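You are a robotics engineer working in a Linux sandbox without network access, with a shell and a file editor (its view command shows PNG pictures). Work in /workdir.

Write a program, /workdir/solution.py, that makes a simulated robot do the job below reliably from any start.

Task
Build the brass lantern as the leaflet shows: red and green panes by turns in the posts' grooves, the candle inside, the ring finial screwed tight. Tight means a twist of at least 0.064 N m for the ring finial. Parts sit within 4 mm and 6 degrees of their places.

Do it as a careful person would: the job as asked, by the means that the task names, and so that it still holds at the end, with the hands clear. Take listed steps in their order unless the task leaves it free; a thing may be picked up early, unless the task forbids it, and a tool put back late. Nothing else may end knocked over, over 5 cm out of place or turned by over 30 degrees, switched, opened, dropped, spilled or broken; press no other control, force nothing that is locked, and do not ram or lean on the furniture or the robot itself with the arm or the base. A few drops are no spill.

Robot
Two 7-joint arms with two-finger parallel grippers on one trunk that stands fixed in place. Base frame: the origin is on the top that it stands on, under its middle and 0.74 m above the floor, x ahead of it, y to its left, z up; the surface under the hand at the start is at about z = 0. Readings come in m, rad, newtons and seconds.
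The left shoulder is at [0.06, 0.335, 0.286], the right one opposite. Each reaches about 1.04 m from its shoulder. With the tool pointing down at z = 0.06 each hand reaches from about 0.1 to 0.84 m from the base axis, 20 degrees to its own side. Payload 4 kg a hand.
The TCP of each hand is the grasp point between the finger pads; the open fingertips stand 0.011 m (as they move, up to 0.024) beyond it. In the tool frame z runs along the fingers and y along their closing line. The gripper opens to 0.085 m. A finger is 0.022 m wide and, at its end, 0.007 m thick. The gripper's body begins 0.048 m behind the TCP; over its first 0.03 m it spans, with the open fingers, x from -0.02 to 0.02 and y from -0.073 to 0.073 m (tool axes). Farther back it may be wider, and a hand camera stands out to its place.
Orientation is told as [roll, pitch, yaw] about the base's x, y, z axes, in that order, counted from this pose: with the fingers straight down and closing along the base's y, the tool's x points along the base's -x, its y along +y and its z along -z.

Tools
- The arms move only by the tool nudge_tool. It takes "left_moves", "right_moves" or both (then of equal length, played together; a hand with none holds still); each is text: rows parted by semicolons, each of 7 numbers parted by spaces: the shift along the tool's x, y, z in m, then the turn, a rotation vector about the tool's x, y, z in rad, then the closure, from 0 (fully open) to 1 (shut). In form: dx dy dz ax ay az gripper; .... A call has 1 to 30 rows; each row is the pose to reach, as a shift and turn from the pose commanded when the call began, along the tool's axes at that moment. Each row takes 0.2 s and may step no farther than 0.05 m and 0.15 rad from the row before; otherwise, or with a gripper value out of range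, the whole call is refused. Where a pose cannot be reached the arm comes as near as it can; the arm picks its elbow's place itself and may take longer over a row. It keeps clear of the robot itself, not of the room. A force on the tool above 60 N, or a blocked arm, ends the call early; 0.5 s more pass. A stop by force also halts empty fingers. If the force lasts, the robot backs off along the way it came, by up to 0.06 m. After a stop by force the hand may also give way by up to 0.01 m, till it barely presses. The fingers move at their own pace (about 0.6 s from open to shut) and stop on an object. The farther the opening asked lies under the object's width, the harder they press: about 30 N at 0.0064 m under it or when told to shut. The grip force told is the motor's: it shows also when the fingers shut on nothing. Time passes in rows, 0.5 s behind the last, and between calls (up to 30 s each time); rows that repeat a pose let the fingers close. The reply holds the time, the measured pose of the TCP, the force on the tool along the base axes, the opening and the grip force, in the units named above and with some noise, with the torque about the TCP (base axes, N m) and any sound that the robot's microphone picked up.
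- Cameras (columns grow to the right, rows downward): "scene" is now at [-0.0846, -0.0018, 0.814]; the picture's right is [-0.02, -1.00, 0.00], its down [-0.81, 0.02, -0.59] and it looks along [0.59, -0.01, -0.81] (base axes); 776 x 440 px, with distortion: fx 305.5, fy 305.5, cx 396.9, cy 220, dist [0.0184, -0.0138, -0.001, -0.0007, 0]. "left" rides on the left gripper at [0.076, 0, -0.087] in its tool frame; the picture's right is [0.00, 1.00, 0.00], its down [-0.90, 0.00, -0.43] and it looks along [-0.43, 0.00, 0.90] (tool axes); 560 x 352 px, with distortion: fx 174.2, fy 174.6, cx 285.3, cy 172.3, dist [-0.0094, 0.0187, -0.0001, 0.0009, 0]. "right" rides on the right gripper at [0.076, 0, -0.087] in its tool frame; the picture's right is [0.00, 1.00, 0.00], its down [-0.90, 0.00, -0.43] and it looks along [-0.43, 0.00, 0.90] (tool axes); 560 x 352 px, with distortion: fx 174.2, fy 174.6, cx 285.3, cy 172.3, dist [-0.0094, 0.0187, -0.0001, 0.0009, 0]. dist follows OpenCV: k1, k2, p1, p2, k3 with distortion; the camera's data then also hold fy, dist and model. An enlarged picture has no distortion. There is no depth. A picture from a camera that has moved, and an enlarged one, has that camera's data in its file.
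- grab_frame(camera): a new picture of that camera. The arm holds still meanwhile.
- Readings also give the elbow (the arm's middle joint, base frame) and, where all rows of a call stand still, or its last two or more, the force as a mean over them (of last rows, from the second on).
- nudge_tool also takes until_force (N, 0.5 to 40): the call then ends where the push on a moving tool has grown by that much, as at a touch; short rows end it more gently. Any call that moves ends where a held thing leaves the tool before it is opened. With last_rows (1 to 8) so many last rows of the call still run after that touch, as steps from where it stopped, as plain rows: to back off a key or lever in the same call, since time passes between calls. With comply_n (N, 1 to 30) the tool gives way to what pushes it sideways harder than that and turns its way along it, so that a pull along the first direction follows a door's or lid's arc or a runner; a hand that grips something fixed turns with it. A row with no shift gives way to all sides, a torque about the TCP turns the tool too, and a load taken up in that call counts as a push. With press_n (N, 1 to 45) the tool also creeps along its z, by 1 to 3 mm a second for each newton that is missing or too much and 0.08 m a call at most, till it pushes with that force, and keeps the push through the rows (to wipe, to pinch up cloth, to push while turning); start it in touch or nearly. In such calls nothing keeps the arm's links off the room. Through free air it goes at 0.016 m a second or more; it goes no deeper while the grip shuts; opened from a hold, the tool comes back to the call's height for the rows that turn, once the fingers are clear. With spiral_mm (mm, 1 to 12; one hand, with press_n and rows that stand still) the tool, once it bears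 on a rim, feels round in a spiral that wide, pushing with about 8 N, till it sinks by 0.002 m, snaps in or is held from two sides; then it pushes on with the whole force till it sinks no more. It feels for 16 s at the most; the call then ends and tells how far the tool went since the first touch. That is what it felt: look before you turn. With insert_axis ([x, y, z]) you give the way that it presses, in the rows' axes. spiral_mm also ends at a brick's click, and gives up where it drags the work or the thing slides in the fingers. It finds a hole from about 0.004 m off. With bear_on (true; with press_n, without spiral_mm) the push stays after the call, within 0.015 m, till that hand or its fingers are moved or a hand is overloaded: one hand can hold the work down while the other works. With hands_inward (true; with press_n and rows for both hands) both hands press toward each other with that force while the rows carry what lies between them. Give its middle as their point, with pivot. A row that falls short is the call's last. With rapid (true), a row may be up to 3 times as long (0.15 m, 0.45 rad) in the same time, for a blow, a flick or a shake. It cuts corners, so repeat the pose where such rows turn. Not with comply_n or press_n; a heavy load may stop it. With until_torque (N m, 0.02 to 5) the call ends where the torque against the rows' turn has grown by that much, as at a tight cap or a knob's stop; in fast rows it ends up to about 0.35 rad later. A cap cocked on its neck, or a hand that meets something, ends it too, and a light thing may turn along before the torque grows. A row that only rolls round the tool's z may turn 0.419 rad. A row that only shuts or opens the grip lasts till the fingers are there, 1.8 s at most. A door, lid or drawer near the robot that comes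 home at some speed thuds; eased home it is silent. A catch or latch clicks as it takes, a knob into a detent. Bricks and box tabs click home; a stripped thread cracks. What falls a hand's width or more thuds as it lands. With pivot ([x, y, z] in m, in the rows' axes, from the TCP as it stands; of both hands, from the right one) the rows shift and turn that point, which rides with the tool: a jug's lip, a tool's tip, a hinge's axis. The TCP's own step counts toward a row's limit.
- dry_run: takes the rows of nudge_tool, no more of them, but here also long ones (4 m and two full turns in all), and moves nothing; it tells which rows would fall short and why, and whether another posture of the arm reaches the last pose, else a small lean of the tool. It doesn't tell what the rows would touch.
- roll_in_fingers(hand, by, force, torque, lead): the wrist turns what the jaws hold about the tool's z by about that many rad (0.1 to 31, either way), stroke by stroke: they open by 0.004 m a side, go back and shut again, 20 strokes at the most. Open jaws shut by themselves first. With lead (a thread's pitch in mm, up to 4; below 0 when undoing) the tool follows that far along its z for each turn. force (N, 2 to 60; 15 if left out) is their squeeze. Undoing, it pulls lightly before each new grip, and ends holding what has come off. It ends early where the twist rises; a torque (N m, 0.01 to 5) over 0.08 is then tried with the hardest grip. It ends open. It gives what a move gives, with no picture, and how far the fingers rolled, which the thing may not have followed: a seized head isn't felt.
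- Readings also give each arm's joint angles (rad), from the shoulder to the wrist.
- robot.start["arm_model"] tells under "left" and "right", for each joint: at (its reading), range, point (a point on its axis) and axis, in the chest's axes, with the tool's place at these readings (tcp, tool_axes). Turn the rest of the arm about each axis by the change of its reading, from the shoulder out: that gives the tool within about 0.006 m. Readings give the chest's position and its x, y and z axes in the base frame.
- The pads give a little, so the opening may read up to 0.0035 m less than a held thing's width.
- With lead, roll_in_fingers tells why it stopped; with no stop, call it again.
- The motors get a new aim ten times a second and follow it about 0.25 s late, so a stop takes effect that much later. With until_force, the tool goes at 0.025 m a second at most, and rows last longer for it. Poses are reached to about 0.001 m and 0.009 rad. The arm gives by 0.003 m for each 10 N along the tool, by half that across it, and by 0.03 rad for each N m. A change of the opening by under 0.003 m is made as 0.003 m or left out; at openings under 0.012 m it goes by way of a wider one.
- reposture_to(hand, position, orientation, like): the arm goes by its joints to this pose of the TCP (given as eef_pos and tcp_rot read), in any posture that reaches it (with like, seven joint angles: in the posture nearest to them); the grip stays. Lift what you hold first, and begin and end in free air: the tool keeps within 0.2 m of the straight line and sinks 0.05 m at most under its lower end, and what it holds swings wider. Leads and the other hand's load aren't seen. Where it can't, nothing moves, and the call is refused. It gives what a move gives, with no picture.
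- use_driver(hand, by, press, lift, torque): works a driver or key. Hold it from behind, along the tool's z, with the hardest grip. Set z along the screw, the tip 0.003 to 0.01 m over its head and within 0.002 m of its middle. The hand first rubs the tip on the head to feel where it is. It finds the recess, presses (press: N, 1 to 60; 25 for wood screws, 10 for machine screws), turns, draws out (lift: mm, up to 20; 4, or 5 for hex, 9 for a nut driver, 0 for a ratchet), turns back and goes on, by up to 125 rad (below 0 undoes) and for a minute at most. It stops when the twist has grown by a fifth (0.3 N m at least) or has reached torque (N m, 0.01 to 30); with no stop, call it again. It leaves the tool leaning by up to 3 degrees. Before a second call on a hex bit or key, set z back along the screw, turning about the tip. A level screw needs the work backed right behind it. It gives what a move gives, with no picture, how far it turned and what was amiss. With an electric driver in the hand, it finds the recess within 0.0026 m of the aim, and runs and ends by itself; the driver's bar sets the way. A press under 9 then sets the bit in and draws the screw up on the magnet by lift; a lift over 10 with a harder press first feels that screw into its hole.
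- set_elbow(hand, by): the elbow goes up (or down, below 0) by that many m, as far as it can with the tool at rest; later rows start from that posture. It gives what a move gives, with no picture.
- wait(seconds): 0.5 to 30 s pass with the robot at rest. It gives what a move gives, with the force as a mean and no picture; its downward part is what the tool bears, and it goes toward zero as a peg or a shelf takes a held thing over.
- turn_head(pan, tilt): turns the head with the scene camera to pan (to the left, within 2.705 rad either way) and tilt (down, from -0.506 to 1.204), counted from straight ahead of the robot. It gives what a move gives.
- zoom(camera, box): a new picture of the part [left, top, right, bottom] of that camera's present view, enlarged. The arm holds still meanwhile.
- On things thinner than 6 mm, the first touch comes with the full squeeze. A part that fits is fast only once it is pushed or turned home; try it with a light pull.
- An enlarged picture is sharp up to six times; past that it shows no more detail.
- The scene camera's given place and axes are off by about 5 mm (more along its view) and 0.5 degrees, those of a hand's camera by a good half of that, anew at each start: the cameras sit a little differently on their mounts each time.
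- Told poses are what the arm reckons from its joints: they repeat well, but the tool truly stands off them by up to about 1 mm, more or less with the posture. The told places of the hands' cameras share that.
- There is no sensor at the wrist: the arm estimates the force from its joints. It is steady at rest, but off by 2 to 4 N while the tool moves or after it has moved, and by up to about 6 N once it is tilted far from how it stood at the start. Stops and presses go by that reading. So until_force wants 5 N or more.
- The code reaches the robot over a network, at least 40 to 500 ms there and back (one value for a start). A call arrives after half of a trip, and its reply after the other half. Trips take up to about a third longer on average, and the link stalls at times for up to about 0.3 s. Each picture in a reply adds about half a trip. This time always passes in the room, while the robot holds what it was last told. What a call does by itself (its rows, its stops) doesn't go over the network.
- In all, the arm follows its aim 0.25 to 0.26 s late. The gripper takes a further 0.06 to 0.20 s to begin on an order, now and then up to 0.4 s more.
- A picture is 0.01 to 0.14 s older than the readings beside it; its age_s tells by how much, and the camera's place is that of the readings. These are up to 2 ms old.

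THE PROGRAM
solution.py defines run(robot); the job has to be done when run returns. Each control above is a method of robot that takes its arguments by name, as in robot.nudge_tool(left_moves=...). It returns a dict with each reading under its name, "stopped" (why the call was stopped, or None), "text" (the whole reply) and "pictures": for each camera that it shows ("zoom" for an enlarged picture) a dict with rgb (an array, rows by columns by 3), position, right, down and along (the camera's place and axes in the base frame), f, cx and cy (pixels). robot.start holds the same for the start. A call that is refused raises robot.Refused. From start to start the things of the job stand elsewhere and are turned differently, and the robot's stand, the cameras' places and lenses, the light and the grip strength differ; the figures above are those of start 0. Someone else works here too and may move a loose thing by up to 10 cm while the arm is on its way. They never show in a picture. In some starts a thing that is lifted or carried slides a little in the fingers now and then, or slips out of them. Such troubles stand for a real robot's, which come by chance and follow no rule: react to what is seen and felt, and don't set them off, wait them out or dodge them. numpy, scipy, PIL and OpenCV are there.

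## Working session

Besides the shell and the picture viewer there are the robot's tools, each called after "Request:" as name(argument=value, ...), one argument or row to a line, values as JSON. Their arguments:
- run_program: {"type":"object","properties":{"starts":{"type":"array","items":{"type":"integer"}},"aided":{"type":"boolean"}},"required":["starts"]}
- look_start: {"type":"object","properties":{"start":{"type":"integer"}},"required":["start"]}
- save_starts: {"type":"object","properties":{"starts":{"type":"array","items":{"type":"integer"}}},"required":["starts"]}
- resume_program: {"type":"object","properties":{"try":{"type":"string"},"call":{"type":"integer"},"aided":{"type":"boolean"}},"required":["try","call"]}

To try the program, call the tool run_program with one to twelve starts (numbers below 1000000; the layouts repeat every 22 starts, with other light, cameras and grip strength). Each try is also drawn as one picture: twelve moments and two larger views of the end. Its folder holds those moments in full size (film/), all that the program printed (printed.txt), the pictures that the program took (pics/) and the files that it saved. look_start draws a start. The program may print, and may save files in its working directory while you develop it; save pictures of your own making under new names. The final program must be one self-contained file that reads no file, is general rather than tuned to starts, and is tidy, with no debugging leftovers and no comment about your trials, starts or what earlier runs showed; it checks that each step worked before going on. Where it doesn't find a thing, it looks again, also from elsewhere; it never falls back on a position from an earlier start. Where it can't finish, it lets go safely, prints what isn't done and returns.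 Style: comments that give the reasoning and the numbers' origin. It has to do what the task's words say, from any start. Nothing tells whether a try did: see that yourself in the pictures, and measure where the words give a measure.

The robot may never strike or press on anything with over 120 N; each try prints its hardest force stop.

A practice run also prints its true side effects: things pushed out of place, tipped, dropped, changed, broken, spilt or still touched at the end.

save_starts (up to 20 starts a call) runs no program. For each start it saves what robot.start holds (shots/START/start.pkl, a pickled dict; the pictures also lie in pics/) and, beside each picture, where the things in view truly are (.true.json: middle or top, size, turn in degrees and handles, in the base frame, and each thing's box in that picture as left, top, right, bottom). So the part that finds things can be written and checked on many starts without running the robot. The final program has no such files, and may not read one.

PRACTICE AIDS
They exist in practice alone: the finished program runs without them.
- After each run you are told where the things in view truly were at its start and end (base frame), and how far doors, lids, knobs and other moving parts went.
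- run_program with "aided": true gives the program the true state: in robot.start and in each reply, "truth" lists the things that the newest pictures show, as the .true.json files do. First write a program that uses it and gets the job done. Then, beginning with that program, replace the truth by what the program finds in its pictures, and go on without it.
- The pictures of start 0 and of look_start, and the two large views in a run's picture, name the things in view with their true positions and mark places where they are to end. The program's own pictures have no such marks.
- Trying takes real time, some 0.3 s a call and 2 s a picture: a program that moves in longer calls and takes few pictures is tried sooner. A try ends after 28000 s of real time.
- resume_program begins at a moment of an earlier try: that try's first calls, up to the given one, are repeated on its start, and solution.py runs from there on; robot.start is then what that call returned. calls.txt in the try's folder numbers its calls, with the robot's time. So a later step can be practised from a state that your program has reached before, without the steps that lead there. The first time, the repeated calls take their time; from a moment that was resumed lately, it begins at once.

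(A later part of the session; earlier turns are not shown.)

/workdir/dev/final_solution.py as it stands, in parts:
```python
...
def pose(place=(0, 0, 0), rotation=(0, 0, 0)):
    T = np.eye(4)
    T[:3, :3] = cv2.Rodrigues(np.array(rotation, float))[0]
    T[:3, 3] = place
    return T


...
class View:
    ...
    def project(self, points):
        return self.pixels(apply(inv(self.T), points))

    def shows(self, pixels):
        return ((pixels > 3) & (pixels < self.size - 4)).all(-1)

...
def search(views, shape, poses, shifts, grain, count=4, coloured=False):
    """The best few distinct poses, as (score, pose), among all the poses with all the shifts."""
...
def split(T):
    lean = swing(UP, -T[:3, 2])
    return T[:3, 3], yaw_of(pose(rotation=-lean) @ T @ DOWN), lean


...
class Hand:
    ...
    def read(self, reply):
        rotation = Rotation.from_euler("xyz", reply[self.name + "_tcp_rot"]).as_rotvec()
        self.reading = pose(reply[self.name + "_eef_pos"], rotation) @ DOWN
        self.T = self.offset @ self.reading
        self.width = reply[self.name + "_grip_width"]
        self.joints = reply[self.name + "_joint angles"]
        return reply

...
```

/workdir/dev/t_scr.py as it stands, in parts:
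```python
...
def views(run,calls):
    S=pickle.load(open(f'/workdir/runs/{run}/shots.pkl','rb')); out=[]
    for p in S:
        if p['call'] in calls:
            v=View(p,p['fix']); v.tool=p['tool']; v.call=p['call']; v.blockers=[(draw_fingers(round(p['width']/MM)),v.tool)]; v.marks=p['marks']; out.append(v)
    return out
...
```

View /workdir/view/b.png

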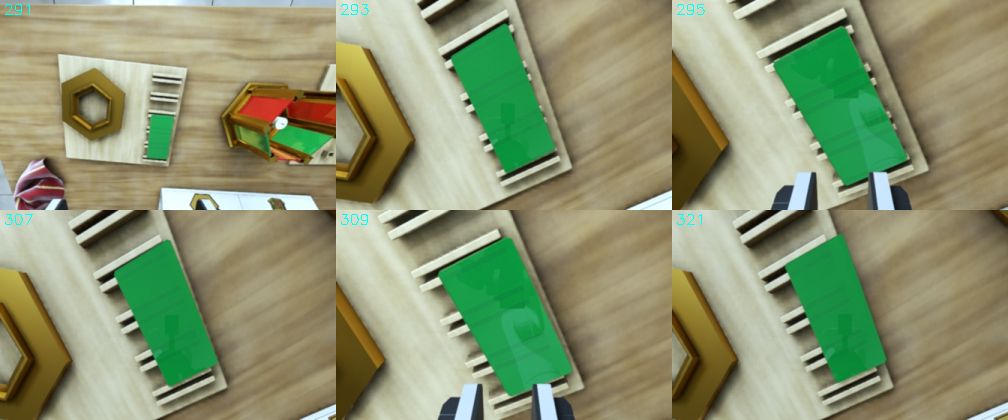

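View /workdir/view/a.png

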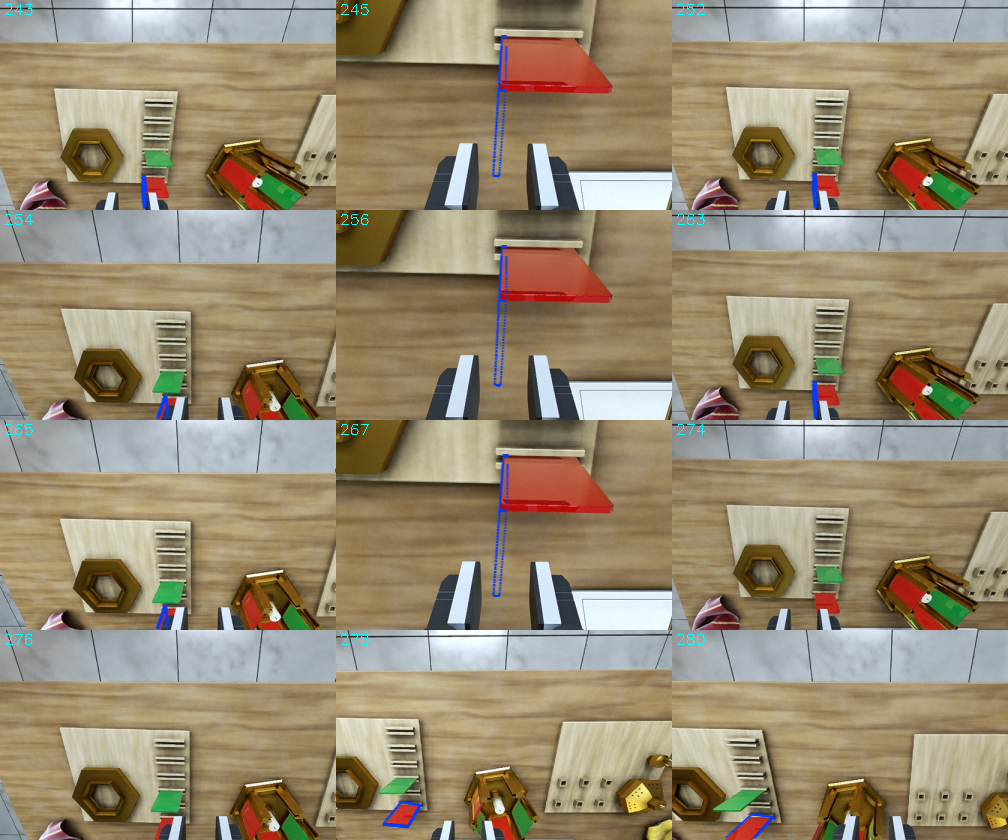

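```bash
cd /workdir; grep -B7 -A3 -m2 'TROUBLE' runs/026_start71/log.txt | cut -c1-170; echo; grep 'finial\|survey roof' runs/026_start78/log.txt | cut -c1-150 | head -14; grep 'gripped' runs/026_start78/log.txt | sed -n '1,4p;17,20p' | cut -c1-100; grep 'set down' runs/026_start78/log.txt
python3 - <<'E'
import re,glob,collections,numpy as np
B=collections.defaultdict(list); S=collections.defaultdict(list)
for f in glob.glob('/workdir/runs/02[3-6]*/log.txt'):
    L=[l for l in open(f) if '   .' not in l]
    for i,l in enumerate(L):
        m=re.search(r'believe (.*?) (\d\.\d+) tint',l)
        if m: B[m[1].split()[-1]].append(float(m[2]))
        m=re.search(r'\] put (?!first)(.*?) \[',l)
        if m and i+1<len(L):
            n=re.search(r'see (.*?) (\d\.\d+) top \[(.*?)\]',L[i+1])
            if n and n[1]==m[1]: S[m[1].split()[-1]].append((float(n[2]),round(float(np.linalg.norm([float(v) for v in n[3].split()])),1)))
for k,v in B.items(): print('believe',k,len(v),sorted(v)[:16],'med',np.median(v))
for k,v in S.items(): print('seated',k,len(v),sorted(v)[:7],'maxoff',sorted(x[1] for x in v)[-4:])
E
```

```text
[50 133]    . nudge r [ 0.6683 -0.2079  0.0797] F [0.4, 0.0, 2.0] M [0.01, 0.05, 0.09] w 0.0504 q7 0.154  
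[51 133] believe finial 0.7 tint 0.96 [ 677.3 -223.    13.8] y-144.7 t89.8 [-0.58  0.82  0.  ]
[51 133] plan 0.18 True [ 582.  -378.5    8. ] y-112.5 t0.0
[52 133]    T ['every row is in reach']
[53 140]    . nudge r [ 0.6557 -0.1905  0.1838] F [-0.7, 1.4, 2.3] M [-0.14, 0.04, -0.18] w 0.0504 q7 1.339  
[54 142]    . nudge r [ 0.6543 -0.1898  0.0538] F [0.2, 1.5, 3.5] M [-0.01, 0.21, -0.12] w 0.0504 q7 1.15  
[55 145]    . nudge r [ 0.6613 -0.1991  0.0307] F [0.3, 0.9, 4.6] M [0.03, 0.29, -0.06] w 0.0504 q7 1.155 stopped in row 8 (right hand): the force on the tool changed by 
[55 145] TROUBLE the fingers met something on their way to the finial
[56 146]    . nudge r [ 0.6515 -0.1855  0.0666] F [0.5, 1.6, 1.6] M [-0.08, 0.28, -0.11] w 0.0504 q7 1.171  
[57 152]    . nudge r [ 0.5203 -0.2687  0.3303] F [0.3, 0.9, 1.6] M [-0.28, 0.17, -0.06] w 0.0504 q7 -0.227  
[59 154]    . nudge r [ 0.5708 -0.3893  0.3291] F [-0.4, 0.8, 1.2] M [-0.19, -0.02, 0.04] w 0.0504 q7 0.021  
--
[63 166]    . nudge r [ 0.6677 -0.208   0.0807] F [-0.3, 0.9, 2.5] M [-0.23, 0.03, -0.09] w 0.0504 q7 0.161  
[64 166] believe finial 0.67 tint 0.95 [ 677.2 -222.9   13.5] y-54.3 t89.6 [-0.58  0.81  0.01]
[64 166] plan 0.19 True [ 582.  -378.5    8. ] y-112.5 t0.0
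[65 166]    T ['every row is in reach']
[66 175]    . nudge r [ 0.655  -0.1904  0.1833] F [1.1, 1.6, 2.0] M [-0.04, 0.4, -0.22] w 0.0504 q7 1.337  
[67 176]    . nudge r [ 0.655  -0.1903  0.0537] F [0.5, 1.1, 1.3] M [-0.09, 0.23, -0.02] w 0.0504 q7 1.166  
[68 178]    . nudge r [ 0.6617 -0.1998  0.0305] F [-0.8, 2.1, 3.4] M [-0.18, 0.26, -0.1] w 0.0504 q7 1.145 stopped in row 7 (right hand): the force on the tool changed by
[68 178] TROUBLE the fingers met something on their way to the finial
[69 180]    . nudge r [ 0.6516 -0.1864  0.0665] F [1.2, 1.0, 2.0] M [-0.02, 0.36, -0.22] w 0.0504 q7 1.161  
[70 185]    . nudge r [ 0.52   -0.2683  0.3301] F [-0.7, 1.8, 1.8] M [-0.22, 0.02, -0.12] w 0.0504 q7 -0.239  
[72 188]    . nudge r [ 0.5702 -0.387   0.3307] F [0.2, -0.2, 1.1] M [-0.08, 0.19, -0.06] w 0.0504 q7 0.016  

[47 98] survey roof [(0.58, '[ 364. -354.    4.] y6.0 t0.0')]
[47 98] survey finial [(0.77, '[ 546.7 -158.1   17.9] y76.6 t90.0')]
[49 112] believe finial 0.73 tint 1.0 [ 546.8 -159.9   22.4] y-132.5 t89.7 [ 0.74 -0.67  0.01]
[51 115] believe finial 0.68 tint 1.0 [ 546.8 -159.8   22.1] y-132.3 t89.9 [ 0.74 -0.67  0.  ]
[63 143] believe finial 0.86 tint 0.91 [ 454.6 -327.2    8.8] y45.0 t2.2 [-0.02  0.03  1.  ]
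[65 146] believe finial 0.65 tint 0.95 [ 453.8 -326.5    8.4] y45.0 t0.5 [0.01 0.   1.  ]
[343 696] STATE finial
[345 700] believe finial 0.88 tint 0.92 [ 450.9 -326.7    9.1] y134.9 t3.5 [0.06 0.   1.  ]
[347 703] believe finial 0.0 tint 0.0 [ 450.8 -326.6    9.2] y134.9 t3.6 [0.06 0.   1.  ]
[347 703] TROUBLE the finial is not where it was seen
[348 704] STATE finial
[352 709] survey finial [(0.71, '[ 520.8 -309.8   17.9] y-83.4 t90.0')]
[354 716] believe finial 0.68 tint 1.0 [ 523.6 -310.1   22.6] y-108.2 t89.8 [-0.95  0.31  0.  ]
[356 718] believe finial 0.67 tint 0.99 [ 523.8 -310.2   22.3] y-108.7 t90.5 [-0.95  0.32 -0.01]
[56 126] gripped 0.0272 [ 565.7 -177.8   35.3] y-42.1 t155.2
[72 158] gripped 0.0299 [ 573.4 -424.6   36.6] y0.0 t179.7
[86 180] gripped 0.0207 [ 544.2 -278.9   72.9] y29.7 t179.8
[98 199] gripped 0.0156 [ 399.5 -260.5  126.2] y90.1 t179.6
[292 588] gripped 0.05 [429.2 187.1  43.3] y-177.2 t179.3
[301 612] gripped 0.0031 [467.8 -77.7 318.3] y-0.0 t178.9
[321 660] gripped 0.0799 [469.7 401.7  37.4] y-30.4 t179.7
[336 685] gripped 0.0235 [ 349.6 -353.3   89.3] y-3.2 t168.6
[59 137] set down [ 453.7 -327.1    8.2] y-67.3 t0.1
[363 744] set down [ 563.1 -176.6    8.2] y-90.2 t0.3
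believe finial 94 [0.0, 0.65, 0.66, 0.66, 0.67, 0.67, 0.67, 0.67, 0.67, 0.67, 0.67, 0.67, 0.68, 0.68, 0.68, 0.68] med 0.71
believe cup 30 [0.04, 0.11, 0.19, 0.31, 0.33, 0.36, 0.38, 0.4, 0.55, 0.57, 0.7, 0.7, 0.7, 0.72, 0.72, 0.72] med 0.72
believe candle 30 [0.74, 0.78, 0.78, 0.79, 0.81, 0.81, 0.81, 0.81, 0.82, 0.82, 0.82, 0.82, 0.82, 0.83, 0.83, 0.84] med 0.835
believe post 49 [0.52, 0.59, 0.59, 0.6, 0.61, 0.61, 0.62, 0.62, 0.62, 0.63, 0.63, 0.63, 0.63, 0.63, 0.63, 0.63] med 0.66
believe pane 78 [0.29, 0.3, 0.31, 0.32, 0.39, 0.39, 0.4, 0.43, 0.47, 0.52, 0.67, 0.67, 0.73, 0.73, 0.74, 0.77] med 0.83
believe crown 16 [0.52, 0.54, 0.64, 0.64, 0.64, 0.66, 0.66, 0.68, 0.68, 0.71, 0.73, 0.74, 0.74, 0.75, 0.76, 0.8] med 0.68
believe roof 14 [0.47, 0.48, 0.5, 0.51, 0.53, 0.54, 0.58, 0.6, 0.61, 0.61, 0.61, 0.62, 0.62, 0.68] med 0.59
seated cup 9 [(0.28, 4.3), (0.64, 0.8), (0.66, 1.3), (0.67, 0.8), (0.67, 1.0), (0.69, 0.5), (0.7, 0.6)] maxoff [1.0, 1.3, 1.5, 4.3]
seated candle 9 [(0.18, 6.5), (0.83, 1.2), (0.83, 1.2), (0.83, 1.5), (0.83, 1.8), (0.84, 1.1), (0.84, 1.2)] maxoff [1.5, 1.8, 2.4, 6.5]
seated post 48 [(0.6, 1.0), (0.6, 1.3), (0.61, 1.2), (0.61, 1.2), (0.61, 1.3), (0.62, 1.0), (0.62, 1.1)] maxoff [1.5, 1.6, 1.7, 2.0]
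seated pane 50 [(0.65, 0.4), (0.68, 1.0), (0.7, 0.5), (0.72, 1.0), (0.73, 1.0), (0.8, 1.4), (0.81, 1.0)] maxoff [3.0, 3.0, 3.0, 4.7]
seated crown 7 [(0.56, 0.9), (0.61, 0.5), (0.63, 0.3), (0.65, 0.7), (0.66, 0.8), (0.7, 0.3), (0.7, 0.6)] maxoff [0.6, 0.7, 0.8, 0.9]
seated roof 7 [(0.48, 1.2), (0.54, 0.9), (0.54, 1.0), (0.54, 1.0), (0.55, 0.9), (0.57, 0.7), (0.57, 1.0)] maxoff [1.0, 1.0, 1.0, 1.2]
```

```bash
cd /workdir; cat > dev/t_gl.py <<'E'
exec(open('/workdir/dev/t_scr.py').read().split("if __name__")[0])
T=pose((.57,.243,.028))
for v in views('026_start74',(251,253,257,259,261,273,317,319)):
    P=[(x,.243+y,.028) for x in (.53,.55,.57,.59,.61) for y in (0.015,)]
    print(v.call,[tuple(int(c) for c in v.rgb[int(p[1]),int(p[0])]) for p in v.project(np.array(P)) if v.shows(p)],'med',np.median(v.rgb.reshape(-1,3),0),'tray',[v.rgb[int(p[1]),int(p[0])] for p in v.project(np.array([(.5,.31,.008)]))])
v=views('026_start74',(251,))[0]; print('leaflet',v.rgb[-8,330],v.rgb[-8,420])
E
python3 dev/t_gl.py; sed -n '1,26p' dev/src/t_a.py | cut -c1-160; cat dev/mk.py | head -20
```

```text
251 [(226, 35, 29), (246, 232, 242), (249, 234, 244), (252, 235, 246), (251, 248, 250)] med [173. 153. 112.] tray [array([205, 200, 170], dtype=uint8)]
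253 [(48, 152, 67), (252, 241, 244), (250, 252, 253), (255, 244, 248), (230, 47, 40)] med [172. 150. 109.] tray [array([208, 205, 175], dtype=uint8)]
257 [(120, 15, 0), (228, 44, 42), (232, 49, 45), (226, 45, 43), (233, 54, 46)] med [172. 153. 113.] tray [array([219, 226, 190], dtype=uint8)]
259 [(84, 173, 92), (233, 234, 235), (238, 224, 228), (227, 49, 42), (217, 30, 24)] med [175. 150. 112.] tray [array([201, 198, 169], dtype=uint8)]
_feed = Job.feed_pane
def feed(hand, view, seat, attempt):
    load = hand.load
    def foot(along, height, tilt=0.0, across=0.0):
        return seat @ pose((along, across, load.part.depth + height), (0, tilt, 0)) @ inv(load.held)
    def where():
        D = inv(seat) @ hand.T @ load.held
        return "%s %s" % ((D[:3, 3] * 1000).round(1), np.degrees(rotation_of(D)).round(1))
    side = min((1, -1), key=lambda side: hand.strain(foot(0, 0.012, 0.21 * side)))
    if not hand.feel(foot(-0.012 * side, HOVER - 0.002), foot(-0.012 * side, -0.012), pace=0.002): return False
    sunk = seat[2, 3] + load.part.depth - (hand.T @ load.held)[2, 3]
    T, pads = lift(sunk) @ view.tool @ load.held, view.tool @ lift(0.014)
    score, U = locate([view], load.part.shape, T, [T], grid((0.012, 0), 0.001, pads[:3, [0, 2]].T), HELD_TOUCHED, pads)
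    load.held = inv(view.tool) @ (U if score > GOOD else T); tilt = 0.21 * side
    for across in (0, 0.0012, -0.0012, 0.0024, -0.0024, 0):
        hand.go(lift(max(foot(0, 0.012)[2, 3] - hand.T[2, 3], 0)) @ hand.T, foot(-0.002 * side, 0.011, tilt, across), pace=0.015)
        pre = where()
        hit = hand.feel(foot(-0.002 * side, 0.008, tilt, across), foot(-0.002 * side, -0.0005, tilt, across),
                        foot(0.004 * side, -0.0005, tilt, across), foot(0.004 * side, -0.007, 0, across), foot(0, -0.013))
        note("FEED side", side, "across", across * 1000, "HIT" if hit else "ok ", "pre", pre, "end", where())
        if hit: hand.look(apply(seat, [(-0.03, 0, 0.104), (0.03, 0, 0.104)]), 0.004)
    return not hit
Job.feed_pane = staticmethod(feed)
def run(robot):
    j = restore(robot, S6)
    for _ in range(4): j.place_next()
# mk.py extra.py name=run:call ... → writes dev/src/t_gen.py with the states as literals
import sys,pickle
out=''
for a in sys.argv[2:]:
    n,r=a.split('='); r,c=r.split(':'); out+=f"{n} = {pickle.load(open(f'/workdir/runs/{r}/states.pkl','rb'))[int(c)]!r}\n"
open('/workdir/dev/src/t_gen.py','w').write(out+open('/workdir/dev/src/'+sys.argv[1]).read())Traceback (most recent call last):
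  File "/workdir/dev/t_gl.py", line 5, in <module>
    print(v.call,[tuple(int(c) for c in v.rgb[int(p[1]),int(p[0])]) for p in v.project(np.array(P)) if v.shows(p)],'med',np.median(v.rgb.reshape(-1,3),0),'tray',[v.rgb[int(p[1]),int(p[0])] for p in v.project(np.array([(.5,.31,.008)]))])
                                                                                                                                                                  ~~~~~^^^^^^^^^^^^^^^^^^^^^
IndexError: index 352 is out of bounds for axis 0 with size 350
```

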